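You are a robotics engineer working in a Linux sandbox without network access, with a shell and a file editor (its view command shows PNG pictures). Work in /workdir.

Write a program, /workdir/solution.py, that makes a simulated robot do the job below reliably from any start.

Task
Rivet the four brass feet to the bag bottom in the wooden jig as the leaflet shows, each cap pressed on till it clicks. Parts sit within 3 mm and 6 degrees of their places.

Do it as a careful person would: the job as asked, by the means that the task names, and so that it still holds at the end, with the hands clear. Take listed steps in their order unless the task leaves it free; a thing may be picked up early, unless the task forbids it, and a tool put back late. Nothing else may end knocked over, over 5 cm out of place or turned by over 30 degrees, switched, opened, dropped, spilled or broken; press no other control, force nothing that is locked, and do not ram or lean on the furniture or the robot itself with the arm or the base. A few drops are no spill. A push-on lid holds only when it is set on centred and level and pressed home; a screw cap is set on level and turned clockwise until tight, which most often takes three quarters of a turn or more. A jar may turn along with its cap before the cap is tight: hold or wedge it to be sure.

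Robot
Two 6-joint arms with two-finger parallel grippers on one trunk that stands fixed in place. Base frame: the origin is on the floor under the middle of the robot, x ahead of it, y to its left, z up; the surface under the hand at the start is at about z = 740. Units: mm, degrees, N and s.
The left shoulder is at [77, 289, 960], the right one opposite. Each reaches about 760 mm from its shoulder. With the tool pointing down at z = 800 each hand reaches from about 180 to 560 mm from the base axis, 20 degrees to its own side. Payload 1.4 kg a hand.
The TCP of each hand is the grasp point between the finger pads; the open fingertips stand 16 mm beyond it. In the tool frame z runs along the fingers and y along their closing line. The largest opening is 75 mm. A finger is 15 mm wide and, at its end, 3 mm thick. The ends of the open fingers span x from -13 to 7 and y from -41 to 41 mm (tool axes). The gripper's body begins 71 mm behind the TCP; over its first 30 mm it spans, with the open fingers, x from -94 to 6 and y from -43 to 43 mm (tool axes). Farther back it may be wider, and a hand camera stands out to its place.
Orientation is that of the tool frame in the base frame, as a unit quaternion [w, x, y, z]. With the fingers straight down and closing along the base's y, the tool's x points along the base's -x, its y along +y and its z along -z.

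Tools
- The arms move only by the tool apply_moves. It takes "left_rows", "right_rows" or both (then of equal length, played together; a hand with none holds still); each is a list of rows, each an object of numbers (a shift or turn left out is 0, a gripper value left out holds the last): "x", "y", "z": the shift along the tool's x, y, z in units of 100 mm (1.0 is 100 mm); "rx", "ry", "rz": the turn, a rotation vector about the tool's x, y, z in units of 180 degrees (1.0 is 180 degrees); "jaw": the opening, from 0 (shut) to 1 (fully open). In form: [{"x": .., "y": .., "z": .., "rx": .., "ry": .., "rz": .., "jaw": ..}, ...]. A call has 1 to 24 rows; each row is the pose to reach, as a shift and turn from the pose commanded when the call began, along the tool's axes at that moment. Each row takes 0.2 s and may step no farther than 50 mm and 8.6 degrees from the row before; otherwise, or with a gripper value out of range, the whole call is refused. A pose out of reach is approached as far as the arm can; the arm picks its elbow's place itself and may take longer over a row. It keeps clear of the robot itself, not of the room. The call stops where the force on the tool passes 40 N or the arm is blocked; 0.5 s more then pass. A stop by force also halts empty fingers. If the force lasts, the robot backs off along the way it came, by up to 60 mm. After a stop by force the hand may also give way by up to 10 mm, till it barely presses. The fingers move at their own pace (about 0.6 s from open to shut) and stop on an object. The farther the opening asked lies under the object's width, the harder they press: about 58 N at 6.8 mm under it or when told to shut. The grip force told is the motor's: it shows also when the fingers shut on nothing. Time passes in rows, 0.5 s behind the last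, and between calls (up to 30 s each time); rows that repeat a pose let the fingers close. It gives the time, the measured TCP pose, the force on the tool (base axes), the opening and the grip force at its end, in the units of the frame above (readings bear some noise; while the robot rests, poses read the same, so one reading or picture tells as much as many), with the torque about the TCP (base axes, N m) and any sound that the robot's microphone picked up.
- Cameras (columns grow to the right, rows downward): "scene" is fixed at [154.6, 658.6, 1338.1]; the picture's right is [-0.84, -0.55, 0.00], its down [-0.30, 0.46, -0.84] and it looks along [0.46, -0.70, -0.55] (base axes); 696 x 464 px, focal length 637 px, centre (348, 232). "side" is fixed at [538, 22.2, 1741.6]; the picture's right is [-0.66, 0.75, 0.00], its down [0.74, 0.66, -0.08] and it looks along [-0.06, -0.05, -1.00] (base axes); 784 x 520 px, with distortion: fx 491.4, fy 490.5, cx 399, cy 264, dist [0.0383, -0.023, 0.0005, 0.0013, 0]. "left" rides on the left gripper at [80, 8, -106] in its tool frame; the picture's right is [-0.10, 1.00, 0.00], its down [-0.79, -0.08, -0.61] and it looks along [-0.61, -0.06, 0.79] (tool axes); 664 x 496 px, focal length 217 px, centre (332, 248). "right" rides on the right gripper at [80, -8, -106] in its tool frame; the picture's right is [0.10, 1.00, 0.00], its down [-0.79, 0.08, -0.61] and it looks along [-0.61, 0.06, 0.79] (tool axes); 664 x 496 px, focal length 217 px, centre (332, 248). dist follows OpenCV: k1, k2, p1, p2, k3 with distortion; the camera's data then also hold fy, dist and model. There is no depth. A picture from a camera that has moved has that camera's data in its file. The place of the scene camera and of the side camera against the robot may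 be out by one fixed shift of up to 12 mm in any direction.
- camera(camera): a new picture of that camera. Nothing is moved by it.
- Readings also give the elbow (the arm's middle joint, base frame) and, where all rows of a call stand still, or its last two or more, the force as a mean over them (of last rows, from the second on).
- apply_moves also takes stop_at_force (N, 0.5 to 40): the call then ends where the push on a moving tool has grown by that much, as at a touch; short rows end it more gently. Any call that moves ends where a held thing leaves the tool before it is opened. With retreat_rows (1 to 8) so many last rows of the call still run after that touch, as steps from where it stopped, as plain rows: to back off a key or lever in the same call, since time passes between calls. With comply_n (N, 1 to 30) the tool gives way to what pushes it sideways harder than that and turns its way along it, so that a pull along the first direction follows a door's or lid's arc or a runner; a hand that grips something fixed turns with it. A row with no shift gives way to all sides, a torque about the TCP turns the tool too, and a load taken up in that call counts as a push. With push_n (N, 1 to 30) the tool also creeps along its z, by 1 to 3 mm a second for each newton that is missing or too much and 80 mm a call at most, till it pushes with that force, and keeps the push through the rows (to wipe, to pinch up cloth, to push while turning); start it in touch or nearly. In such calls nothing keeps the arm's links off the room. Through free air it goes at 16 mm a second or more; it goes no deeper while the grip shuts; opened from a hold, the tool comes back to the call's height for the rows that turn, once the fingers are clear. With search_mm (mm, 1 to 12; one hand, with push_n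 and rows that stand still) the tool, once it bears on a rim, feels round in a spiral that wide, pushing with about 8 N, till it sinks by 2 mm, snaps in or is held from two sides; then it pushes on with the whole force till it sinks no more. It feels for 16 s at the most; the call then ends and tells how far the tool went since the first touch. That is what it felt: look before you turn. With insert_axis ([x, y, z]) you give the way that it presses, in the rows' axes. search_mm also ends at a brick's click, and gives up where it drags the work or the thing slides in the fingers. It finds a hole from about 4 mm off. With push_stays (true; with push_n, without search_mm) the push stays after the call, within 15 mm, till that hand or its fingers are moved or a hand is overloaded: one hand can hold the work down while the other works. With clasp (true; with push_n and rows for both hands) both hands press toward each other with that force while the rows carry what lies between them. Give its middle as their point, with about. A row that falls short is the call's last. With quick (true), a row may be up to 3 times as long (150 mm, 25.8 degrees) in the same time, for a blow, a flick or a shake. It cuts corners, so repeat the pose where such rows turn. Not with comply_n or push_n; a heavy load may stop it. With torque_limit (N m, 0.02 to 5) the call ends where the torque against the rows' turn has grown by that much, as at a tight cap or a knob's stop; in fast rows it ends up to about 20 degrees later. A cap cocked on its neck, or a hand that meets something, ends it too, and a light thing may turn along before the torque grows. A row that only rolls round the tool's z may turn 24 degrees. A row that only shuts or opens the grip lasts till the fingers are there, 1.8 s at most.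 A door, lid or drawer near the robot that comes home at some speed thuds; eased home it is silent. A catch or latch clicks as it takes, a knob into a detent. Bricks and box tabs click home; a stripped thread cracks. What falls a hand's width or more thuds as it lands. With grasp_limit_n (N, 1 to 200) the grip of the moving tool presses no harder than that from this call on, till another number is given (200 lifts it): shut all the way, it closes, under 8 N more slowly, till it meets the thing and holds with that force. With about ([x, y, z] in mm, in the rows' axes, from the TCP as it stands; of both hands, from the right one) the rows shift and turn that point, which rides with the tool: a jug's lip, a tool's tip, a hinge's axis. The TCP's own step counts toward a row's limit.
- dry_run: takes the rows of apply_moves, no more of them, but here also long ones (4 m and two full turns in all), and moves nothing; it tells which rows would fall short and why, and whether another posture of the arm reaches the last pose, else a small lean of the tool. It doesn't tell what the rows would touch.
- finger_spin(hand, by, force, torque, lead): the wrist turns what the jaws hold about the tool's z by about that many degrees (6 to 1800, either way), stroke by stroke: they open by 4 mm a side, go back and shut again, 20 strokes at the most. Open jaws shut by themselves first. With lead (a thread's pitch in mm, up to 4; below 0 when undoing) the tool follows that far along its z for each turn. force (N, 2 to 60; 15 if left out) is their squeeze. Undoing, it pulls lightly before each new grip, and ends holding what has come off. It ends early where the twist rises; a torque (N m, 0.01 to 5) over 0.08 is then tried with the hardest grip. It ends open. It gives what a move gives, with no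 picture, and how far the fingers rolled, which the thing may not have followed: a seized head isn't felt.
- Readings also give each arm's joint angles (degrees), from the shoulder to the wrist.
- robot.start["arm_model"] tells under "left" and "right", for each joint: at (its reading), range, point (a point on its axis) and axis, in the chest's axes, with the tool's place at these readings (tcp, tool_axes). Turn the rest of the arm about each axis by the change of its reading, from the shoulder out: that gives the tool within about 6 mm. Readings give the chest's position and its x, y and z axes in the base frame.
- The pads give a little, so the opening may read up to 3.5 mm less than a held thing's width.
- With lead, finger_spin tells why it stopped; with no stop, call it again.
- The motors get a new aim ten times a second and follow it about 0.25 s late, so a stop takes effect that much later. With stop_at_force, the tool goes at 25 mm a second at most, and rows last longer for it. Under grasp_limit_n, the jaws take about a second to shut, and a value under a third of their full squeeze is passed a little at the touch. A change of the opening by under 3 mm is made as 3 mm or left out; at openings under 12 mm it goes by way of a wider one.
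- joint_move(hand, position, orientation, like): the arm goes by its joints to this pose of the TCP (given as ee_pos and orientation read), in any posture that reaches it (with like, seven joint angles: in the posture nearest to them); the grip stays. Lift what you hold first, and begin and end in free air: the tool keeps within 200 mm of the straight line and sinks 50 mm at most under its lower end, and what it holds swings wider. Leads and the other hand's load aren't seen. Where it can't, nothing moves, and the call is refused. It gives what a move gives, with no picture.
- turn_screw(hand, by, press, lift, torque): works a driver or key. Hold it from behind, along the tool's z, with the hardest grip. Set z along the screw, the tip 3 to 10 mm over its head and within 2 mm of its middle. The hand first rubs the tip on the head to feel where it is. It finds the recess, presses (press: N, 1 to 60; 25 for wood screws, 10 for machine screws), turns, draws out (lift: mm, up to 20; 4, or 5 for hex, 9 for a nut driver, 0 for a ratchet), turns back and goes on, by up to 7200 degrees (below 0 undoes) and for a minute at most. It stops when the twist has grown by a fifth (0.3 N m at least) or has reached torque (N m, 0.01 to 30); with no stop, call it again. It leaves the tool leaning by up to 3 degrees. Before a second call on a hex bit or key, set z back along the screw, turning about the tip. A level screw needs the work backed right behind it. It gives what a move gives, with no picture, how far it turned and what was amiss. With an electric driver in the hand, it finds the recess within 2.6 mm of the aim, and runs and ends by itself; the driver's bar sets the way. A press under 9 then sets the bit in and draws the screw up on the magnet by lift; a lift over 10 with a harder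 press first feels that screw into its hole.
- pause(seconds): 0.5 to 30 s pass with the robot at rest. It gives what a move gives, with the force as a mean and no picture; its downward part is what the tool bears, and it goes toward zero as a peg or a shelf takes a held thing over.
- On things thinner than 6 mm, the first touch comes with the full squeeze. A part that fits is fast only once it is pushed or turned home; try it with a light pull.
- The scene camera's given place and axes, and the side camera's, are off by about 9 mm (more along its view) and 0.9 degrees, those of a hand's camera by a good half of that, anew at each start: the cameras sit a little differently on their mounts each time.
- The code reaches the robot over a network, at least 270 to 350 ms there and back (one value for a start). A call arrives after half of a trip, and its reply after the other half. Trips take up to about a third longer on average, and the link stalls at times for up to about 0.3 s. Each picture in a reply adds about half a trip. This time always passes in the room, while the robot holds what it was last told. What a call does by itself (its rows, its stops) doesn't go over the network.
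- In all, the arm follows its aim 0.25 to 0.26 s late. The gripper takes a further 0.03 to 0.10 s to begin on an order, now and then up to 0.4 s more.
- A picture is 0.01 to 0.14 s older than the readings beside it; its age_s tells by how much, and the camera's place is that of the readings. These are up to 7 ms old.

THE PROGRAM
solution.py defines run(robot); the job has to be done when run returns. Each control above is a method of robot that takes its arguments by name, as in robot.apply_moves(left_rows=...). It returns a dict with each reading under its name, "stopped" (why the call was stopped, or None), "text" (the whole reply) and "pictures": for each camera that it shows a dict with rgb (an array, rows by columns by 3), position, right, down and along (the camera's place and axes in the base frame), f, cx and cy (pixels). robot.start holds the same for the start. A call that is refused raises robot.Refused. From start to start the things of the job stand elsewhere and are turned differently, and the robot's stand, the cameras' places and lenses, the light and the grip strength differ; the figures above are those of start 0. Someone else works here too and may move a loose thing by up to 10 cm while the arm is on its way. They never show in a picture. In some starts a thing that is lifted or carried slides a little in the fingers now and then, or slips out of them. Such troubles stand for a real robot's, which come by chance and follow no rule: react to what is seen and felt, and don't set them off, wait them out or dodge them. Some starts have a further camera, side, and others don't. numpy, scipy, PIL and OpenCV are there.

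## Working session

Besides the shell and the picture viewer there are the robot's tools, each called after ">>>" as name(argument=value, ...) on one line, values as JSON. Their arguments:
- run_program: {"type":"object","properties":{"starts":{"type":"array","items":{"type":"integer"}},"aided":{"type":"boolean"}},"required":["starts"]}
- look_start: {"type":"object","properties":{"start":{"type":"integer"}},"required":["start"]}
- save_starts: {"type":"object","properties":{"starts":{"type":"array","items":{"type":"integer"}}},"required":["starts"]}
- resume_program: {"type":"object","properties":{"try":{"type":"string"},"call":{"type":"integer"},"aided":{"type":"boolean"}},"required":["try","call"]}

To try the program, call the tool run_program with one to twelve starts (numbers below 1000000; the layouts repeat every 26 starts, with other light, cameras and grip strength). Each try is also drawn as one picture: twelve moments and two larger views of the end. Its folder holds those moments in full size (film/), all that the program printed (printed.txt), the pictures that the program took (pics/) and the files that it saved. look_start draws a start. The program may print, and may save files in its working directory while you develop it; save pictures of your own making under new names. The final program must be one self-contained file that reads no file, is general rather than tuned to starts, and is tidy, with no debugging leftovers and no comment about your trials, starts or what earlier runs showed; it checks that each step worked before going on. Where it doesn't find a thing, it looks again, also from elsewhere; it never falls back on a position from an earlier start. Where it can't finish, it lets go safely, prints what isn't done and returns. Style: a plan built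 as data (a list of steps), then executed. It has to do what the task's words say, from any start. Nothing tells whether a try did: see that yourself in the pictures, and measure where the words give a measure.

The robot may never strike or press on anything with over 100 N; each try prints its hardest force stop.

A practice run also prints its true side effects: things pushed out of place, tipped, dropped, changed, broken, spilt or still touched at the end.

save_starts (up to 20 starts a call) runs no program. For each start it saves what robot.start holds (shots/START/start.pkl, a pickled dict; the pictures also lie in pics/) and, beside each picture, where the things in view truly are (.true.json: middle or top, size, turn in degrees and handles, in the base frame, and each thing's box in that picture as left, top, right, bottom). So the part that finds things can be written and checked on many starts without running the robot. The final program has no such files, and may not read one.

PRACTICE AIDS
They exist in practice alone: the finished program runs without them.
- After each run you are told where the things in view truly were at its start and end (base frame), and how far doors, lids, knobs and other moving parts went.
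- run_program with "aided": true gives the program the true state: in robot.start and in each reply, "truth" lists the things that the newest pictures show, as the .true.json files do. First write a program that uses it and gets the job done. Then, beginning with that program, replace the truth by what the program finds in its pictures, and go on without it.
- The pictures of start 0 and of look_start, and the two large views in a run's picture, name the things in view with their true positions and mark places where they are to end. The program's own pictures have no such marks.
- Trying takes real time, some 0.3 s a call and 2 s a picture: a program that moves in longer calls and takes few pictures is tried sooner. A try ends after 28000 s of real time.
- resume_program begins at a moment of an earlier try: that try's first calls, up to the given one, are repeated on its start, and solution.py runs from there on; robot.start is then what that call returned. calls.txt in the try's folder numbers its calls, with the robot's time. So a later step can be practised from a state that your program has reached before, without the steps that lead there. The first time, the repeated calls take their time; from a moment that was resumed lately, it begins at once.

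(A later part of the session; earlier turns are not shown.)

>>> run_program(starts=[182,183,185,186,188,189,190,192,195,197,202,204], aided=true)

```text
start 182: the program ran to its end; ended at 868 s after 385 calls; force stops 0; side effects: none; picture: runs/051_start182/film.png
truly, at the start (base frame, mm): red bottom panel middle [615.0, 68.0, 755.0], turned -97.0 degrees; bottom stiffener middle [701.0, 57.0, 756.0], turned -97.0 degrees; brass bag foot middle [396.0, 171.0, 754.0], turned -100.0 degrees; brass bag foot middle [680.0, 262.0, 754.0], turned 159.0 degrees; brass bag foot middle [433.0, -18.0, 754.0], turned 15.0 degrees; brass bag foot middle [519.0, 200.0, 754.0], turned 34.0 degrees; rivet cap middle [339.0, -3.0, 746.0], turned -67.0 degrees; rivet cap middle [567.0, -190.0, 746.0], turned -108.0 degrees; rivet cap middle [503.0, -270.0, 746.0], turned -178.0 degrees; rivet cap middle [439.0, 119.0, 746.0], turned -165.0 degrees; cord lock spring middle [510.0, 443.0, 755.0], turned -90.0 degrees; black cord lock plunger middle [510.0, 387.0, 763.0], turned -90.0 degrees; cord lock spring middle [570.0, 443.0, 755.0], turned -90.0 degrees; teal cord lock plunger middle [570.0, 387.0, 763.0], turned -90.0 degrees; spring block middle [570.0, 415.0, 746.0], turned -90.0 degrees; cord lock spring middle [630.0, 443.0, 755.0], turned -90.0 degrees
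truly, at the end (base frame, mm): red bottom panel middle [511.0, 29.0, 765.0], turned -90.0 degrees; bottom stiffener middle [510.0, 30.0, 769.0], turned -90.0 degrees; brass bag foot middle [526.0, 105.0, 764.0], turned -112.0 degrees; brass bag foot middle [495.0, 105.0, 764.0], turned 124.0 degrees; brass bag foot middle [527.0, -45.0, 764.0], turned 4.0 degrees; brass bag foot middle [495.0, -45.0, 764.0], turned 7.0 degrees; rivet cap middle [339.0, -3.0, 746.0], turned -67.0 degrees; rivet cap middle [567.0, -190.0, 746.0], turned -108.0 degrees; rivet cap middle [503.0, -270.0, 746.0], turned -178.0 degrees; rivet cap middle [439.0, 119.0, 746.0], turned -165.0 degrees; black cord lock plunger middle [510.0, 387.0, 763.0], turned -90.0 degrees; teal cord lock plunger middle [570.0, 387.0, 763.0], turned -90.0 degrees; cord lock spring middle [510.0, 443.0, 755.0], turned -90.0 degrees; panel rest middle [661.0, 65.0, 747.0], turned -97.0 degrees; spring block middle [570.0, 415.0, 746.0], turned -90.0 degrees; cord lock spring middle [570.0, 443.0, 755.0], turned -90.0 degrees
lay the red panel on the feet: the red panel INJECTED
lay the red panel on the feet: the red panel is not between the fingers
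lay the red panel on the feet: the red panel is not between the fingers
lay the stiffener on the panel: the stiffener INJECTED
All four feet are riveted.
calls 385 cpu 273

start 183: the program ran to its end; ended at 637 s after 304 calls; force stops 0; side effects: none; picture: runs/051_start183/film.png
truly, at the start (base frame, mm): red bottom panel middle [556.0, 90.0, 755.0], turned -93.0 degrees; bottom stiffener middle [643.0, 85.0, 756.0], turned -93.0 degrees; brass bag foot middle [423.0, 233.0, 754.0], turned 148.0 degrees; brass bag foot middle [566.0, 265.0, 754.0], turned -127.0 degrees; brass bag foot middle [363.0, 104.0, 754.0], turned 34.0 degrees; brass bag foot middle [716.0, 328.0, 754.0], turned 86.0 degrees; rivet cap middle [529.0, -39.0, 746.0], turned 157.0 degrees; rivet cap middle [499.0, -91.0, 746.0], turned 73.0 degrees; rivet cap middle [543.0, -184.0, 746.0], turned -57.0 degrees; rivet cap middle [358.0, -218.0, 746.0], turned -31.0 degrees; panel rest middle [601.0, 87.0, 747.0], turned -93.0 degrees; black cord lock plunger middle [460.0, 437.0, 763.0], turned -90.0 degrees; teal cord lock plunger middle [520.0, 437.0, 763.0], turned -90.0 degrees
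truly, at the end (base frame, mm): red bottom panel middle [459.0, 80.0, 765.0], turned -90.0 degrees; bottom stiffener middle [459.0, 79.0, 769.0], turned -90.0 degrees; brass bag foot middle [475.0, 155.0, 764.0], turned 145.0 degrees; brass bag foot middle [443.0, 5.0, 764.0], turned -163.0 degrees; brass bag foot middle [475.0, 5.0, 764.0], turned 15.0 degrees; brass bag foot middle [444.0, 155.0, 764.0], turned 65.0 degrees; rivet cap middle [529.0, -39.0, 746.0], turned 157.0 degrees; rivet cap middle [499.0, -91.0, 746.0], turned 73.0 degrees; rivet cap middle [543.0, -184.0, 746.0], turned -57.0 degrees; rivet cap middle [358.0, -218.0, 746.0], turned -31.0 degrees; panel rest middle [598.0, 89.0, 747.0], turned -93.0 degrees; black cord lock plunger middle [460.0, 437.0, 763.0], turned -90.0 degrees; teal cord lock plunger middle [520.0, 437.0, 763.0], turned -90.0 degrees; cord lock spring middle [460.0, 493.0, 755.0], turned -90.0 degrees; spring block middle [520.0, 465.0, 746.0], turned -90.0 degrees; red cord lock plunger middle [580.0, 437.0, 763.0], turned -90.0 degrees
lay the red panel on the feet: the red panel INJECTED
lay the stiffener on the panel: the stiffener INJECTED
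All four feet are riveted.
calls 304 cpu 156

start 185: the program ran to its end; ended at 834 s after 399 calls; force stops 0; side effects: none; picture: runs/051_start185/film.png
truly, at the start (base frame, mm): red bottom panel middle [560.0, -20.0, 755.0], turned -90.0 degrees; bottom stiffener middle [647.0, -20.0, 756.0], turned -90.0 degrees; brass bag foot middle [501.0, 132.0, 754.0], turned -104.0 degrees; brass bag foot middle [569.0, 175.0, 754.0], turned 4.0 degrees; brass bag foot middle [414.0, 193.0, 754.0], turned -120.0 degrees; brass bag foot middle [576.0, 114.0, 754.0], turned 144.0 degrees; rivet cap middle [415.0, -226.0, 746.0], turned -37.0 degrees; rivet cap middle [511.0, -275.0, 746.0], turned -3.0 degrees; rivet cap middle [626.0, -171.0, 746.0], turned 155.0 degrees; rivet cap middle [583.0, -275.0, 746.0], turned 168.0 degrees; cord lock spring middle [460.0, 393.0, 755.0], turned -90.0 degrees; black cord lock plunger middle [460.0, 337.0, 763.0], turned -90.0 degrees; cord lock spring middle [520.0, 393.0, 755.0], turned -90.0 degrees; teal cord lock plunger middle [520.0, 337.0, 763.0], turned -90.0 degrees; spring block middle [520.0, 365.0, 746.0], turned -90.0 degrees; cord lock spring middle [580.0, 393.0, 755.0], turned -90.0 degrees
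truly, at the end (base frame, mm): red bottom panel middle [459.0, -20.0, 765.0], turned -90.0 degrees; bottom stiffener middle [459.0, -19.0, 769.0], turned -90.0 degrees; brass bag foot middle [476.0, 55.0, 764.0], turned -115.0 degrees; brass bag foot middle [444.0, -95.0, 764.0], turned -25.0 degrees; brass bag foot middle [476.0, -95.0, 764.0], turned -149.0 degrees; brass bag foot middle [443.0, 55.0, 764.0], turned 131.0 degrees; rivet cap middle [415.0, -226.0, 746.0], turned -37.0 degrees; rivet cap middle [511.0, -275.0, 746.0], turned -3.0 degrees; rivet cap middle [626.0, -171.0, 746.0], turned 155.0 degrees; rivet cap middle [583.0, -275.0, 746.0], turned 168.0 degrees; black cord lock plunger middle [460.0, 337.0, 763.0], turned -90.0 degrees; teal cord lock plunger middle [520.0, 337.0, 763.0], turned -90.0 degrees; cord lock spring middle [460.0, 393.0, 755.0], turned -90.0 degrees; spring block middle [520.0, 365.0, 746.0], turned -90.0 degrees; cord lock spring middle [520.0, 393.0, 755.0], turned -90.0 degrees; red cord lock plunger middle [580.0, 337.0, 763.0], turned -90.0 degrees
lay the red panel on the feet: the red panel INJECTED
lay the stiffener on the panel: the rest is not between the fingers
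lay the stiffener on the panel: the stiffener INJECTED
lay the stiffener on the panel: the stiffener does not go into its place
All four feet are riveted.
calls 399 cpu 196

start 186: the program ran to its end; ended at 549 s after 267 calls; force stops 0; side effects: none; picture: runs/051_start186/film.png
truly, at the start (base frame, mm): red bottom panel middle [554.0, 69.0, 755.0], turned -89.0 degrees; bottom stiffener middle [641.0, 70.0, 756.0], turned -89.0 degrees; brass bag foot middle [473.0, 234.0, 754.0], turned 170.0 degrees; brass bag foot middle [516.0, 353.0, 754.0], turned 114.0 degrees; brass bag foot middle [459.0, 282.0, 754.0], turned 96.0 degrees; brass bag foot middle [578.0, 252.0, 754.0], turned 105.0 degrees; rivet cap middle [605.0, -72.0, 746.0], turned -73.0 degrees; rivet cap middle [377.0, 42.0, 746.0], turned -159.0 degrees; rivet cap middle [378.0, -46.0, 746.0], turned -171.0 degrees; rivet cap middle [574.0, -119.0, 746.0], turned 102.0 degrees; black cord lock plunger middle [460.0, 437.0, 763.0], turned -90.0 degrees; teal cord lock plunger middle [520.0, 437.0, 763.0], turned -90.0 degrees; cord lock spring middle [460.0, 493.0, 755.0], turned -90.0 degrees; spring block middle [520.0, 465.0, 746.0], turned -90.0 degrees; red cord lock plunger middle [580.0, 437.0, 763.0], turned -90.0 degrees; cord lock spring middle [520.0, 493.0, 755.0], turned -90.0 degrees
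truly, at the end (base frame, mm): red bottom panel middle [461.0, 79.0, 765.0], turned -90.0 degrees; bottom stiffener middle [460.0, 79.0, 769.0], turned -90.0 degrees; brass bag foot middle [476.0, 155.0, 764.0], turned 169.0 degrees; brass bag foot middle [444.0, 5.0, 764.0], turned 81.0 degrees; brass bag foot middle [476.0, 5.0, 764.0], turned 68.0 degrees; brass bag foot middle [444.0, 155.0, 764.0], turned 88.0 degrees; rivet cap middle [605.0, -72.0, 746.0], turned -73.0 degrees; rivet cap middle [377.0, 42.0, 746.0], turned -159.0 degrees; rivet cap middle [378.0, -46.0, 746.0], turned -171.0 degrees; rivet cap middle [574.0, -119.0, 746.0], turned 102.0 degrees; black cord lock plunger middle [460.0, 437.0, 763.0], turned -90.0 degrees; panel rest middle [608.0, 72.0, 747.0], turned -89.0 degrees; teal cord lock plunger middle [520.0, 437.0, 763.0], turned -90.0 degrees; spring block middle [520.0, 465.0, 746.0], turned -90.0 degrees; red cord lock plunger middle [580.0, 437.0, 763.0], turned -90.0 degrees; cord lock spring middle [520.0, 493.0, 755.0], turned -90.0 degrees
lay the red panel on the feet: the red panel INJECTED
lay the stiffener on the panel: the stiffener INJECTED
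All four feet are riveted.
calls 267 cpu 106

start 188: the program ran to its end; ended at 677 s after 300 calls; force stops 0; side effects: none; picture: runs/051_start188/film.png
truly, at the start (base frame, mm): red bottom panel middle [561.0, -23.0, 755.0], turned -94.0 degrees; bottom stiffener middle [648.0, -29.0, 756.0], turned -94.0 degrees; brass bag foot middle [350.0, -58.0, 754.0], turned 25.0 degrees; brass bag foot middle [488.0, 162.0, 754.0], turned -57.0 degrees; brass bag foot middle [329.0, -13.0, 754.0], turned -153.0 degrees; brass bag foot middle [578.0, 170.0, 754.0], turned 93.0 degrees; rivet cap middle [361.0, 113.0, 746.0], turned -143.0 degrees; rivet cap middle [473.0, -213.0, 746.0], turned 78.0 degrees; rivet cap middle [395.0, -161.0, 746.0], turned 125.0 degrees; rivet cap middle [434.0, -260.0, 746.0], turned 0.0 degrees; black cord lock plunger middle [460.0, 337.0, 763.0], turned -90.0 degrees; teal cord lock plunger middle [520.0, 337.0, 763.0], turned -90.0 degrees; cord lock spring middle [460.0, 393.0, 755.0], turned -90.0 degrees; spring block middle [520.0, 365.0, 746.0], turned -90.0 degrees; red cord lock plunger middle [580.0, 337.0, 763.0], turned -90.0 degrees; cord lock spring middle [520.0, 393.0, 755.0], turned -90.0 degrees
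truly, at the end (base frame, mm): red bottom panel middle [458.0, -19.0, 765.0], turned -90.0 degrees; bottom stiffener middle [459.0, -19.0, 769.0], turned -90.0 degrees; brass bag foot middle [475.0, -95.0, 764.0], turned 16.0 degrees; brass bag foot middle [443.0, -95.0, 764.0], turned -85.0 degrees; brass bag foot middle [475.0, 55.0, 764.0], turned -134.0 degrees; brass bag foot middle [443.0, 55.0, 764.0], turned 80.0 degrees; rivet cap middle [361.0, 113.0, 746.0], turned -143.0 degrees; rivet cap middle [473.0, -213.0, 746.0], turned 78.0 degrees; rivet cap middle [395.0, -161.0, 746.0], turned 125.0 degrees; rivet cap middle [434.0, -260.0, 746.0], turned 0.0 degrees; black cord lock plunger middle [460.0, 337.0, 763.0], turned -90.0 degrees; teal cord lock plunger middle [520.0, 337.0, 763.0], turned -90.0 degrees; cord lock spring middle [460.0, 393.0, 755.0], turned -90.0 degrees; spring block middle [520.0, 365.0, 746.0], turned -90.0 degrees; cord lock spring middle [520.0, 393.0, 755.0], turned -90.0 degrees; red cord lock plunger middle [580.0, 337.0, 763.0], turned -90.0 degrees
lay the red panel on the feet: the red panel INJECTED
lay the stiffener on the panel: the stiffener INJECTED
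All four feet are riveted.
calls 300 cpu 164

start 189: the program ran to its end; ended at 777 s after 348 calls; force stops 0; side effects: none; picture: runs/051_start189/film.png
truly, at the start (base frame, mm): red bottom panel middle [545.0, -16.0, 755.0], turned -91.0 degrees; bottom stiffener middle [632.0, -17.0, 756.0], turned -91.0 degrees; brass bag foot middle [500.0, 265.0, 754.0], turned 12.0 degrees; brass bag foot middle [311.0, 65.0, 754.0], turned -176.0 degrees; brass bag foot middle [367.0, -29.0, 754.0], turned 152.0 degrees; brass bag foot middle [572.0, 145.0, 754.0], turned -158.0 degrees; rivet cap middle [540.0, -192.0, 746.0], turned 66.0 degrees; rivet cap middle [667.0, -240.0, 746.0], turned -32.0 degrees; rivet cap middle [396.0, -224.0, 746.0], turned -10.0 degrees; rivet cap middle [306.0, -25.0, 746.0], turned -21.0 degrees; black cord lock plunger middle [460.0, 337.0, 763.0], turned -90.0 degrees; panel rest middle [590.0, -17.0, 747.0], turned -91.0 degrees; teal cord lock plunger middle [520.0, 337.0, 763.0], turned -90.0 degrees; cord lock spring middle [460.0, 393.0, 755.0], turned -90.0 degrees; spring block middle [520.0, 365.0, 746.0], turned -90.0 degrees; red cord lock plunger middle [580.0, 337.0, 763.0], turned -90.0 degrees
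truly, at the end (base frame, mm): red bottom panel middle [458.0, -20.0, 765.0], turned -90.0 degrees; bottom stiffener middle [459.0, -20.0, 769.0], turned -90.0 degrees; brass bag foot middle [443.0, -95.0, 764.0], turned -34.0 degrees; brass bag foot middle [475.0, 55.0, 764.0], turned -163.0 degrees; brass bag foot middle [475.0, -95.0, 764.0], turned 146.0 degrees; rivet cap middle [540.0, -192.0, 746.0], turned 66.0 degrees; rivet cap middle [667.0, -240.0, 746.0], turned -32.0 degrees; rivet cap middle [396.0, -224.0, 746.0], turned -10.0 degrees; rivet cap middle [306.0, -25.0, 746.0], turned -21.0 degrees; black cord lock plunger middle [460.0, 337.0, 763.0], turned -90.0 degrees; cord lock spring middle [460.0, 393.0, 755.0], turned -90.0 degrees; teal cord lock plunger middle [520.0, 337.0, 763.0], turned -90.0 degrees; spring block middle [520.0, 365.0, 746.0], turned -90.0 degrees; cord lock spring middle [520.0, 393.0, 755.0], turned -90.0 degrees; red cord lock plunger middle [580.0, 337.0, 763.0], turned -90.0 degrees; panel rest middle [588.0, -13.0, 747.0], turned -90.0 degrees
stand foot 4 in its pocket: the foot is not where it was
lay the red panel on the feet: the red panel INJECTED
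lay the stiffener on the panel: the stiffener INJECTED
All four feet are riveted.
calls 348 cpu 211

start 190: the program ran to its end; ended at 761 s after 361 calls; force stops 0; side effects: none; picture: runs/051_start190/film.png
truly, at the start (base frame, mm): red bottom panel middle [548.0, -38.0, 755.0], turned -92.0 degrees; bottom stiffener middle [635.0, -40.0, 756.0], turned -92.0 degrees; brass bag foot middle [279.0, 20.0, 754.0], turned 12.0 degrees; brass bag foot middle [326.0, 57.0, 754.0], turned 164.0 degrees; brass bag foot middle [399.0, 80.0, 754.0], turned -31.0 degrees; brass bag foot middle [416.0, 215.0, 754.0], turned -121.0 degrees; rivet cap middle [307.0, -78.0, 746.0], turned -90.0 degrees; rivet cap middle [402.0, -297.0, 746.0], turned 85.0 degrees; rivet cap middle [343.0, -261.0, 746.0], turned 24.0 degrees; rivet cap middle [490.0, -216.0, 746.0], turned 24.0 degrees; black cord lock plunger middle [460.0, 287.0, 763.0], turned -90.0 degrees; panel rest middle [593.0, -39.0, 747.0], turned -92.0 degrees; teal cord lock plunger middle [520.0, 287.0, 763.0], turned -90.0 degrees; cord lock spring middle [460.0, 343.0, 755.0], turned -90.0 degrees; spring block middle [520.0, 315.0, 746.0], turned -90.0 degrees; red cord lock plunger middle [580.0, 287.0, 763.0], turned -90.0 degrees
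truly, at the end (base frame, mm): red bottom panel middle [458.0, -69.0, 765.0], turned -90.0 degrees; bottom stiffener middle [460.0, -69.0, 769.0], turned -90.0 degrees; brass bag foot middle [475.0, -145.0, 764.0], turned -25.0 degrees; brass bag foot middle [475.0, 5.0, 764.0], turned 156.0 degrees; brass bag foot middle [444.0, -144.0, 764.0], turned -64.0 degrees; brass bag foot middle [444.0, 5.0, 764.0], turned -139.0 degrees; rivet cap middle [307.0, -78.0, 746.0], turned -90.0 degrees; rivet cap middle [402.0, -297.0, 746.0], turned 85.0 degrees; rivet cap middle [343.0, -261.0, 746.0], turned 24.0 degrees; rivet cap middle [490.0, -216.0, 746.0], turned 24.0 degrees; black cord lock plunger middle [460.0, 287.0, 763.0], turned -90.0 degrees; cord lock spring middle [460.0, 343.0, 755.0], turned -90.0 degrees; teal cord lock plunger middle [520.0, 287.0, 763.0], turned -90.0 degrees; spring block middle [520.0, 315.0, 746.0], turned -90.0 degrees; cord lock spring middle [520.0, 343.0, 755.0], turned -90.0 degrees; red cord lock plunger middle [580.0, 287.0, 763.0], turned -90.0 degrees
stand foot 2 in its pocket: the foot is not where it was
lay the red panel on the feet: the red panel INJECTED
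lay the stiffener on the panel: the stiffener INJECTED
All four feet are riveted.
calls 361 cpu 177

start 192: the program ran to its end; ended at 954 s after 381 calls; force stops 0; side effects: none; picture: runs/051_start192/film.png
truly, at the start (base frame, mm): red bottom panel middle [557.0, -22.0, 755.0], turned -82.0 degrees; bottom stiffener middle [643.0, -10.0, 756.0], turned -82.0 degrees; brass bag foot middle [551.0, 157.0, 754.0], turned 104.0 degrees; brass bag foot middle [529.0, 221.0, 754.0], turned 104.0 degrees; brass bag foot middle [326.0, -24.0, 754.0], turned -116.0 degrees; brass bag foot middle [574.0, 199.0, 754.0], turned -27.0 degrees; rivet cap middle [516.0, 129.0, 746.0], turned -102.0 degrees; rivet cap middle [636.0, -207.0, 746.0], turned 41.0 degrees; rivet cap middle [561.0, -202.0, 746.0], turned 91.0 degrees; rivet cap middle [502.0, -315.0, 746.0], turned 142.0 degrees; cord lock spring middle [460.0, 393.0, 755.0], turned -90.0 degrees; black cord lock plunger middle [460.0, 337.0, 763.0], turned -90.0 degrees; cord lock spring middle [520.0, 393.0, 755.0], turned -90.0 degrees; teal cord lock plunger middle [520.0, 337.0, 763.0], turned -90.0 degrees; spring block middle [520.0, 365.0, 746.0], turned -90.0 degrees; cord lock spring middle [580.0, 393.0, 755.0], turned -90.0 degrees
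truly, at the end (base frame, mm): red bottom panel middle [460.0, -19.0, 765.0], turned -89.0 degrees; bottom stiffener middle [501.0, 30.0, 758.0], turned -88.0 degrees; brass bag foot middle [444.0, -94.0, 764.0], turned 76.0 degrees; brass bag foot middle [476.0, 56.0, 764.0], turned 113.0 degrees; brass bag foot middle [476.0, -95.0, 764.0], turned -129.0 degrees; brass bag foot middle [444.0, 56.0, 764.0], turned -41.0 degrees; rivet cap middle [372.0, -4.0, 746.0], turned 169.0 degrees; rivet cap middle [636.0, -207.0, 746.0], turned 41.0 degrees; rivet cap middle [561.0, -202.0, 746.0], turned 91.0 degrees; rivet cap middle [502.0, -315.0, 746.0], turned 142.0 degrees; black cord lock plunger middle [460.0, 337.0, 763.0], turned -90.0 degrees; panel rest middle [546.0, 149.0, 747.0], turned -46.0 degrees; teal cord lock plunger middle [520.0, 337.0, 763.0], turned -90.0 degrees; cord lock spring middle [460.0, 393.0, 755.0], turned -90.0 degrees; spring block middle [520.0, 365.0, 746.0], turned -90.0 degrees; cord lock spring middle [520.0, 393.0, 755.0], turned -90.0 degrees
lay the red panel on the feet: the red panel INJECTED
lay the red panel on the feet: the red panel is not between the fingers
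lay the stiffener on the panel: the stiffener INJECTED
lay the stiffener on the panel: neither hand can take the stiffener
lay the stiffener on the panel: neither hand can take the stiffener
lay the stiffener on the panel: neither hand can take the stiffener
lay the stiffener on the panel: neither hand can take the stiffener
lay the stiffener on the panel: neither hand can take the stiffener
lay the stiffener on the panel: neither hand can take the stiffener
lay the stiffener on the panel: neither hand can take the stiffener
Not done: lay the stiffener on the panel; put the panel rest back; see that the bottom lies flat in the jig
calls 381 cpu 301

start 195: the program ran to its end; ended at 938 s after 428 calls; force stops 0; side effects: none; picture: runs/051_start195/film.png
truly, at the start (base frame, mm): red bottom panel middle [553.0, -132.0, 755.0], turned -92.0 degrees; bottom stiffener middle [639.0, -135.0, 756.0], turned -92.0 degrees; brass bag foot middle [380.0, -52.0, 754.0], turned 69.0 degrees; brass bag foot middle [491.0, 99.0, 754.0], turned -55.0 degrees; brass bag foot middle [500.0, 179.0, 754.0], turned 21.0 degrees; brass bag foot middle [431.0, 72.0, 754.0], turned -128.0 degrees; rivet cap middle [268.0, -41.0, 746.0], turned -16.0 degrees; rivet cap middle [365.0, -190.0, 746.0], turned 51.0 degrees; rivet cap middle [622.0, -260.0, 746.0], turned 162.0 degrees; rivet cap middle [313.0, -121.0, 746.0], turned -116.0 degrees; black cord lock plunger middle [460.0, 287.0, 763.0], turned -90.0 degrees; teal cord lock plunger middle [520.0, 287.0, 763.0], turned -90.0 degrees; panel rest middle [597.0, -133.0, 747.0], turned -92.0 degrees; cord lock spring middle [460.0, 343.0, 755.0], turned -90.0 degrees; spring block middle [520.0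, 315.0, 746.0], turned -90.0 degrees; red cord lock plunger middle [580.0, 287.0, 763.0], turned -90.0 degrees
truly, at the end (base frame, mm): red bottom panel middle [460.0, -69.0, 765.0], turned -90.0 degrees; bottom stiffener middle [459.0, -71.0, 769.0], turned -90.0 degrees; brass bag foot middle [476.0, -145.0, 764.0], turned 25.0 degrees; brass bag foot middle [444.0, -145.0, 764.0], turned -71.0 degrees; brass bag foot middle [444.0, 5.0, 764.0], turned 8.0 degrees; brass bag foot middle [476.0, 5.0, 764.0], turned -128.0 degrees; rivet cap middle [268.0, -41.0, 746.0], turned -16.0 degrees; rivet cap middle [365.0, -190.0, 746.0], turned 51.0 degrees; rivet cap middle [622.0, -260.0, 746.0], turned 162.0 degrees; rivet cap middle [313.0, -121.0, 746.0], turned -116.0 degrees; black cord lock plunger middle [460.0, 287.0, 763.0], turned -90.0 degrees; teal cord lock plunger middle [520.0, 287.0, 763.0], turned -90.0 degrees; spring block middle [520.0, 315.0, 746.0], turned -90.0 degrees; cord lock spring middle [520.0, 343.0, 755.0], turned -90.0 degrees; red cord lock plunger middle [580.0, 287.0, 763.0], turned -90.0 degrees; panel rest middle [597.0, -132.0, 747.0], turned -92.0 degrees
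stand foot 1 in its pocket: the foot is not where it was
lay the red panel on the feet: the red panel INJECTED
lay the stiffener on the panel: the stiffener INJECTED
All four feet are riveted.
calls 428 cpu 252

start 197: the program ran to its end; ended at 586 s after 280 calls; force stops 0; side effects: none; picture: runs/051_start197/film.png
truly, at the start (base frame, mm): red bottom panel middle [578.0, 79.0, 755.0], turned -93.0 degrees; bottom stiffener middle [665.0, 75.0, 756.0], turned -93.0 degrees; brass bag foot middle [595.0, 311.0, 754.0], turned 19.0 degrees; brass bag foot middle [302.0, 149.0, 754.0], turned 153.0 degrees; brass bag foot middle [559.0, 224.0, 754.0], turned 154.0 degrees; brass bag foot middle [592.0, 264.0, 754.0], turned -170.0 degrees; rivet cap middle [358.0, 4.0, 746.0], turned -29.0 degrees; rivet cap middle [319.0, 77.0, 746.0], turned 24.0 degrees; rivet cap middle [445.0, -246.0, 746.0], turned 90.0 degrees; rivet cap middle [377.0, 82.0, 746.0], turned 38.0 degrees; black cord lock plunger middle [460.0, 437.0, 763.0], turned -90.0 degrees; teal cord lock plunger middle [520.0, 437.0, 763.0], turned -90.0 degrees; cord lock spring middle [460.0, 493.0, 755.0], turned -90.0 degrees; spring block middle [520.0, 465.0, 746.0], turned -90.0 degrees; red cord lock plunger middle [580.0, 437.0, 763.0], turned -90.0 degrees; cord lock spring middle [520.0, 493.0, 755.0], turned -90.0 degrees
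truly, at the end (base frame, mm): red bottom panel middle [462.0, 80.0, 765.0], turned -90.0 degrees; bottom stiffener middle [461.0, 80.0, 769.0], turned -90.0 degrees; brass bag foot middle [445.0, 155.0, 764.0], turned 9.0 degrees; brass bag foot middle [476.0, 5.0, 764.0], turned 158.0 degrees; brass bag foot middle [477.0, 156.0, 764.0], turned 144.0 degrees; brass bag foot middle [445.0, 5.0, 764.0], turned 148.0 degrees; rivet cap middle [358.0, 4.0, 746.0], turned -29.0 degrees; rivet cap middle [319.0, 77.0, 746.0], turned 24.0 degrees; rivet cap middle [445.0, -246.0, 746.0], turned 90.0 degrees; rivet cap middle [377.0, 82.0, 746.0], turned 38.0 degrees; black cord lock plunger middle [460.0, 437.0, 763.0], turned -90.0 degrees; teal cord lock plunger middle [520.0, 437.0, 763.0], turned -90.0 degrees; panel rest middle [621.0, 80.0, 747.0], turned -93.0 degrees; spring block middle [520.0, 465.0, 746.0], turned -90.0 degrees; red cord lock plunger middle [580.0, 437.0, 763.0], turned -90.0 degrees; cord lock spring middle [580.0, 493.0, 755.0], turned -90.0 degrees
lay the red panel on the feet: the red panel INJECTED
lay the stiffener on the panel: the stiffener INJECTED
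All four feet are riveted.
calls 280 cpu 110

start 202: the program ran to its end; ended at 805 s after 353 calls; force stops 0; side effects: none; picture: runs/051_start202/film.png
truly, at the start (base frame, mm): red bottom panel middle [557.0, -116.0, 755.0], turned -90.0 degrees; bottom stiffener middle [644.0, -116.0, 756.0], turned -90.0 degrees; brass bag foot middle [505.0, 39.0, 754.0], turned 29.0 degrees; brass bag foot middle [358.0, -171.0, 754.0], turned -86.0 degrees; brass bag foot middle [386.0, 47.0, 754.0], turned 86.0 degrees; brass bag foot middle [375.0, -213.0, 754.0], turned 76.0 degrees; rivet cap middle [301.0, -264.0, 746.0], turned -109.0 degrees; rivet cap middle [370.0, -124.0, 746.0], turned 96.0 degrees; rivet cap middle [543.0, -286.0, 746.0], turned 139.0 degrees; rivet cap middle [537.0, -329.0, 746.0], turned -108.0 degrees; black cord lock plunger middle [460.0, 237.0, 763.0], turned -90.0 degrees; teal cord lock plunger middle [520.0, 237.0, 763.0], turned -90.0 degrees; cord lock spring middle [460.0, 293.0, 755.0], turned -90.0 degrees; spring block middle [520.0, 265.0, 746.0], turned -90.0 degrees; cord lock spring middle [520.0, 293.0, 755.0], turned -90.0 degrees; panel rest middle [602.0, -116.0, 747.0], turned -90.0 degrees
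truly, at the end (base frame, mm): red bottom panel middle [461.0, -119.0, 765.0], turned -90.0 degrees; bottom stiffener middle [461.0, -120.0, 769.0], turned -90.0 degrees; brass bag foot middle [445.0, -45.0, 764.0], turned 13.0 degrees; brass bag foot middle [476.0, -195.0, 764.0], turned -88.0 degrees; brass bag foot middle [444.0, -194.0, 764.0], turned 55.0 degrees; brass bag foot middle [477.0, -44.0, 764.0], turned 59.0 degrees; rivet cap middle [301.0, -264.0, 746.0], turned -109.0 degrees; rivet cap middle [370.0, -124.0, 746.0], turned 96.0 degrees; rivet cap middle [374.0, -186.0, 746.0], turned 154.0 degrees; rivet cap middle [373.0, -65.0, 746.0], turned -78.0 degrees; black cord lock plunger middle [460.0, 237.0, 763.0], turned -90.0 degrees; cord lock spring middle [460.0, 293.0, 755.0], turned -90.0 degrees; teal cord lock plunger middle [520.0, 237.0, 763.0], turned -90.0 degrees; spring block middle [520.0, 265.0, 746.0], turned -90.0 degrees; cord lock spring middle [520.0, 293.0, 755.0], turned -90.0 degrees; red cord lock plunger middle [580.0, 237.0, 763.0], turned -90.0 degrees
stand foot 2 in its pocket: the foot is not where it was
lay the red panel on the feet: the red panel INJECTED
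lay the red panel on the feet: the red panel is not where it was
lay the stiffener on the panel: the stiffener INJECTED
All four feet are riveted.
calls 353 cpu 347

start 204: the program ran to its end; ended at 684 s after 336 calls; force stops 0; side effects: none; picture: runs/051_start204/film.png
truly, at the start (base frame, mm): red bottom panel middle [561.0, -11.0, 755.0], turned -94.0 degrees; bottom stiffener middle [648.0, -18.0, 756.0], turned -94.0 degrees; brass bag foot middle [423.0, 167.0, 754.0], turned 98.0 degrees; brass bag foot middle [682.0, 163.0, 754.0], turned 1.0 degrees; brass bag foot middle [626.0, 270.0, 754.0], turned -165.0 degrees; brass bag foot middle [278.0, 102.0, 754.0], turned -66.0 degrees; rivet cap middle [535.0, -193.0, 746.0], turned -174.0 degrees; rivet cap middle [357.0, -107.0, 746.0], turned 159.0 degrees; rivet cap middle [486.0, -351.0, 746.0], turned -98.0 degrees; rivet cap middle [673.0, -136.0, 746.0], turned 88.0 degrees; cord lock spring middle [460.0, 393.0, 755.0], turned -90.0 degrees; black cord lock plunger middle [460.0, 337.0, 763.0], turned -90.0 degrees; cord lock spring middle [520.0, 393.0, 755.0], turned -90.0 degrees; teal cord lock plunger middle [520.0, 337.0, 763.0], turned -90.0 degrees; spring block middle [520.0, 365.0, 746.0], turned -90.0 degrees; cord lock spring middle [580.0, 393.0, 755.0], turned -90.0 degrees
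truly, at the end (base frame, mm): red bottom panel middle [458.0, -20.0, 765.0], turned -90.0 degrees; bottom stiffener middle [459.0, -20.0, 769.0], turned -90.0 degrees; brass bag foot middle [475.0, 55.0, 764.0], turned 79.0 degrees; brass bag foot middle [443.0, 55.0, 764.0], turned -13.0 degrees; brass bag foot middle [443.0, -95.0, 764.0], turned 149.0 degrees; brass bag foot middle [475.0, -95.0, 764.0], turned -100.0 degrees; rivet cap middle [535.0, -193.0, 746.0], turned -174.0 degrees; rivet cap middle [357.0, -107.0, 746.0], turned 159.0 degrees; rivet cap middle [486.0, -351.0, 746.0], turned -98.0 degrees; rivet cap middle [673.0, -136.0, 746.0], turned 88.0 degrees; black cord lock plunger middle [460.0, 337.0, 763.0], turned -90.0 degrees; teal cord lock plunger middle [520.0, 337.0, 763.0], turned -90.0 degrees; cord lock spring middle [460.0, 393.0, 755.0], turned -90.0 degrees; spring block middle [520.0, 365.0, 746.0], turned -90.0 degrees; cord lock spring middle [520.0, 393.0, 755.0], turned -90.0 degrees; red cord lock plunger middle [580.0, 337.0, 763.0], turned -90.0 degrees
lay the red panel on the feet: the red panel INJECTED
lay the stiffener on the panel: the stiffener INJECTED
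All four feet are riveted.
calls 336 cpu 138
```

```bash
cd /workdir; for d in runs/051_*; do echo "$d"; grep "INJECT \|FOUND" $d/log.txt | grep -v RECOVER | cut -c1-120; done; echo; grep -v "cam \[\|look #\|glide\|  fit \|load at\|standing" runs/051_start192/log.txt | sed -n '/== lay the stiff/,$p' | cut -c1-200 | head -30
```

```text
runs/051_start182
  INJECT red panel 4 of 7 [509.08  60.81 815.33]
  FOUND red panel [542. 105. 762.] yaw -82 tilt 44 (jig [510.  55. 756.]) feet 4
  FOUND red panel [540. 107. 761.] yaw -86 tilt 45 (jig [510.  55. 756.]) feet 4
  FOUND red panel [542. 105. 760.] yaw -87 tilt 41 (jig [510.  55. 756.]) feet 4
 FOUND red panel [584. 179. 755.] yaw -75 tilt 1 (jig [510.  55. 756.]) feet 4
  INJECT stiffener 4 of 10 [536.67 111.21 812.3 ]
  FOUND stiffener [566. 190. 752.] yaw -76 tilt 7 (jig [510.  55. 756.]) feet 4
runs/051_start183
  INJECT red panel 5 of 13 [495.91  93.49 816.39]
  FOUND red panel [528.  91. 754.] yaw -93 tilt 0 (jig [461.  89. 756.]) feet 4
  INJECT stiffener 6 of 12 [489.13 126.84 814.17]
  FOUND stiffener [526. 182. 755.] yaw -67 tilt 4 (jig [461.  89. 756.]) feet 4
runs/051_start185
  INJECT red panel 4 of 12 [504.09 -32.46 816.81]
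  FOUND red panel [530.  -5. 754.] yaw -88 tilt 0 (jig [453.  -3. 756.]) feet 4
  FOUND rest [609. -74. 754.] yaw -83 tilt 0 (jig [453.  -3. 756.]) feet 4
  INJECT stiffener 1 of 10 [530.84 113.6  815.56]
  FOUND stiffener [558. 187. 755.] yaw -43 tilt 1 (jig [453.  -3. 756.]) feet 4
runs/051_start186
  INJECT red panel 6 of 11 [476.19  80.81 815.28]
  FOUND red panel [512.  73. 759.] yaw -93 tilt 11 (jig [462.  80. 756.]) feet 4
  INJECT stiffener 1 of 9 [524.45 177.33 816.57]
  FOUND stiffener [552. 262. 754.] yaw -91 tilt 0 (jig [462.  80. 756.]) feet 4
runs/051_start188
  INJECT red panel 9 of 11 [449.65 -17.09 815.19]
  FOUND red panel [492.  -6. 753.] yaw -87 tilt 29 (jig [449.  -8. 756.]) feet 4
 FOUND red panel [549.  -8. 754.] yaw -90 tilt 0 (jig [449.  -8. 756.]) feet 4
  INJECT stiffener 2 of 11 [ 525.73 -108.68  818.9 ]
  FOUND stiffener [ 563. -179.  754.] yaw -133 tilt 0 (jig [449.  -8. 756.]) feet 4
runs/051_start189
  INJECT red panel 3 of 12 [530.84 -48.01 815.79]
  FOUND red panel [539. -44. 755.] yaw -92 tilt 3 (jig [484. -45. 756.]) feet 4
  INJECT stiffener 8 of 10 [484.83 -42.22 816.2 ]
  FOUND stiffener [524. -22. 757.] yaw -90 tilt 45 (jig [484. -45. 756.]) feet 4
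 FOUND stiffener [533.  82. 754.] yaw -44 tilt 0 (jig [484. -45. 756.]) feet 4
runs/051_start190
  INJECT red panel 7 of 11 [455.26 -68.4  815.33]
  FOUND red panel [490. -50. 761.] yaw -93 tilt 45 (jig [455. -63. 756.]) feet 4
 FOUND red panel [544. -37. 754.] yaw -94 tilt 0 (jig [455. -63. 756.]) feet 4
  INJECT stiffener 3 of 12 [ 524.13 -186.71  817.96]
  FOUND stiffener [ 541. -284.  753.] yaw -140 tilt 0 (jig [455. -63. 756.]) feet 4
runs/051_start192
  INJECT red panel 10 of 14 [470.27 -42.09 814.88]
  FOUND red panel [507. -27. 759.] yaw -82 tilt 26 (jig [470. -33. 756.]) feet 4
  FOUND red panel [510. -29. 756.] yaw -86 tilt 34 (jig [470. -33. 756.]) feet 3
 FOUND red panel [570. -31. 754.] yaw -81 tilt 0 (jig [470. -33. 756.]) feet 3
  INJECT stiffener 8 of 11 [466.99 -27.68 814.05]
  FOUND stiffener [509.  18. 757.] yaw -87 tilt 43 (jig [470. -33. 756.]) feet 4
runs/051_start195
  INJECT red panel 5 of 9 [465.1  -71.97 812.3 ]
  FOUND red panel [505. -98. 756.] yaw -91 tilt 35 (jig [466. -69. 756.]) feet 3
 FOUND red panel [ 560. -131.  754.] yaw -89 tilt 0 (jig [466. -69. 756.]) feet 3
  INJECT stiffener 3 of 9 [504.94 -19.67 816.57]
  FOUND stiffener [556.  37. 754.] yaw -63 tilt 0 (jig [466. -69. 756.]) feet 4
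runs/051_start197
  INJECT red panel 1 of 13 [547.12  85.46 802.21]
  FOUND red panel [571.  85. 754.] yaw -88 tilt 0 (jig [457.  79. 756.]) feet 4
  INJECT stiffener 4 of 9 [472.1  101.28 812.46]
  FOUND stiffener [512. 180. 755.] yaw -87 tilt 2 (jig [457.  79. 756.]) feet 4
runs/051_start202
  INJECT red panel 5 of 11 [491.45 -98.14 818.  ]
  FOUND red panel [527. -96. 754.] yaw -93 tilt 0 (jig [466. -98. 756.]) feet 4
  FOUND red panel [ 453. -293.  751.] yaw -140 tilt 16 (jig [466. -98. 756.]) feet 4
  INJECT stiffener 7 of 13 [ 492.64 -144.28  815.48]
  FOUND stiffener [ 522. -218.  748.] yaw -118 tilt 5 (jig [466. -98. 756.]) feet 4
runs/051_start204
  INJECT red panel 11 of 15 [468.24 -38.98 807.31]
  FOUND red panel [513. -26. 760.] yaw -94 tilt 25 (jig [470. -33. 756.]) feet 4
  INJECT stiffener 6 of 10 [471.78 -30.27 817.17]
  FOUND stiffener [526.  27. 758.] yaw -80 tilt 16 (jig [470. -33. 756.]) feet 4

== lay the stiffener on the panel #306
 SLIDE to [-60. 160.   0.   0.   0.  36.]
  TAKE left rest at [614. -25. 754.] cost 2.6 lean20 roll0 yaw9 grip [-59.4 -45.   29.2] q [ 32.  69.  47.  46. 103.  39.]
   CALL #313 t753 F[ 4. -2.  1.] w9.1 g36 {'grasp_limit_n': 40.0} [] [534.6, 16.3, 764.1]
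 TAKE left stiffener at [580. 169. 754.] cost 2.2 lean15 roll-0 yaw-44 grip [ 1.7  0.  16.7] q [ 13.  65.  52.  48.  82. -31.]
  CALL #326 t781 F[-2.  0. -0.] w50.0 g0 {'grasp_limit_n': 15.0} [] [573.9, 179.3, 770.1]
  CALL #327 t782 F[-1.  0.  0.] w49.3 g12 {'grasp_limit_n': 15.0} [] [573.4, 178.8, 770.3]
 PUT stiffener at [470.  -32.7 767.2]
  INJECT stiffener 8 of 11 [466.99 -27.68 814.05]
  !! put Lost('the stiffener INJECTED')
 RECOVER #331 Lost('the stiffener INJECTED')
  CALL #335 t794 F[-1.  1. -0.] w60.2 g0 {'position': [452.3, -16.3, 859.4]} [] [451.9, -16.8, 859.9]
  CALL #336 t796 F[-1.  0.  0.] w68.6 g0 {'position': [279.9, -415.1, 929.4]} [] [278.9, -414.9, 929.1]
  FOUND stiffener [509.  18. 757.] yaw -87 tilt 43 (jig [470. -33. 756.]) feet 4
 TRUTH [('tom panel', [460.0, -19.0, 765.0], -89.0, 0), ('stiffener', [501.0, 30.0, 758.0], -88.0, 43), (' bag foot', [444.0, -94.0, 764.0], 76.0, 0), (' bag foot', [476.0, 56.0, 764.0], 113.0, 0), ('
 TAKE left cap at [521. 118. 740.] cost 1.0 lean0 roll-0 yaw45 grip [ 1.   0.  18.5] q [16. 65. 55. 58. 90. 61.]
  CALL #350 t853 F[ 2. -0. -0.] w14.7 g38 {'grasp_limit_n': 40.0} [] [518.5, 128.8, 757.7]
 PUT cap at [380.  -20.  739.8]
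 RECOVER #361 Trouble('neither hand can take the stiffener')
  CALL #363 t880 F[-1.  0.  0.] w24.5 g0 {'position': [370.7, -10.2, 809.1]} [] [370.8, -10.3, 809.1]
  CALL #364 t882 F[-0. -0.  0.] w68.6 g0 {'position': [278.9, -414.9, 929.1]} [] [279.9, -415.1, 929.4]
 TRUTH [('tom panel', [460.0, -19.0, 765.0], -89.0, 0), ('stiffener', [501.0, 30.0, 758.0], -88.0, 43), (' bag foot', [444.0, -94.0, 764.0], 76.0, 0), (' bag foot', [476.0, 56.0, 764.0], 113.0, 0), ('
 RECOVER #364 Trouble('neither hand can take the stiffener')
  CALL #366 t892 F[ 1. -2. -0.] w24.5 g0 {'position': [371.2, -11.0, 829.3]} [] [372.0, -10.3, 830.3]
  CALL #367 t893 F[ 0.  0. -1.] w68.6 g0 {'position': [279.9, -415.1, 929.4]} [] [279.9, -415.1, 929.4]
 TRUTH [('tom panel', [460.0, -19.0, 765.0], -89.0, 0), ('stiffener', [501.0, 30.0, 758.0], -88.0, 43), (' bag foot', [444.0, -94.0, 764.0], 76.0, 0), (' bag foot', [476.0, 56.0, 764.0], 113.0, 0), ('
 RECOVER #367 Trouble('neither hand can take the stiffener')
  CALL #369 t903 F[-0. -1. -0.] w24.5 g0 {'position': [371.6, -11.2, 852.2]} [] [371.4, -10.9, 851.7]
  CALL #370 t904 F[-1.  0.  0.] w68.6 g0 {'position': [279.9, -415.1, 929.4]} [] [280.0, -415.1, 929.4]
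 TRUTH [('tom panel', [460.0, -19.0, 765.0], -89.0, 0), ('stiffener', [501.0, 30.0, 758.0], -88.0, 43), (' bag foot', [444.0, -94.0, 764.0], 76.0, 0), (' bag foot', [476.0, 56.0, 764.0], 113.0, 0), ('
```

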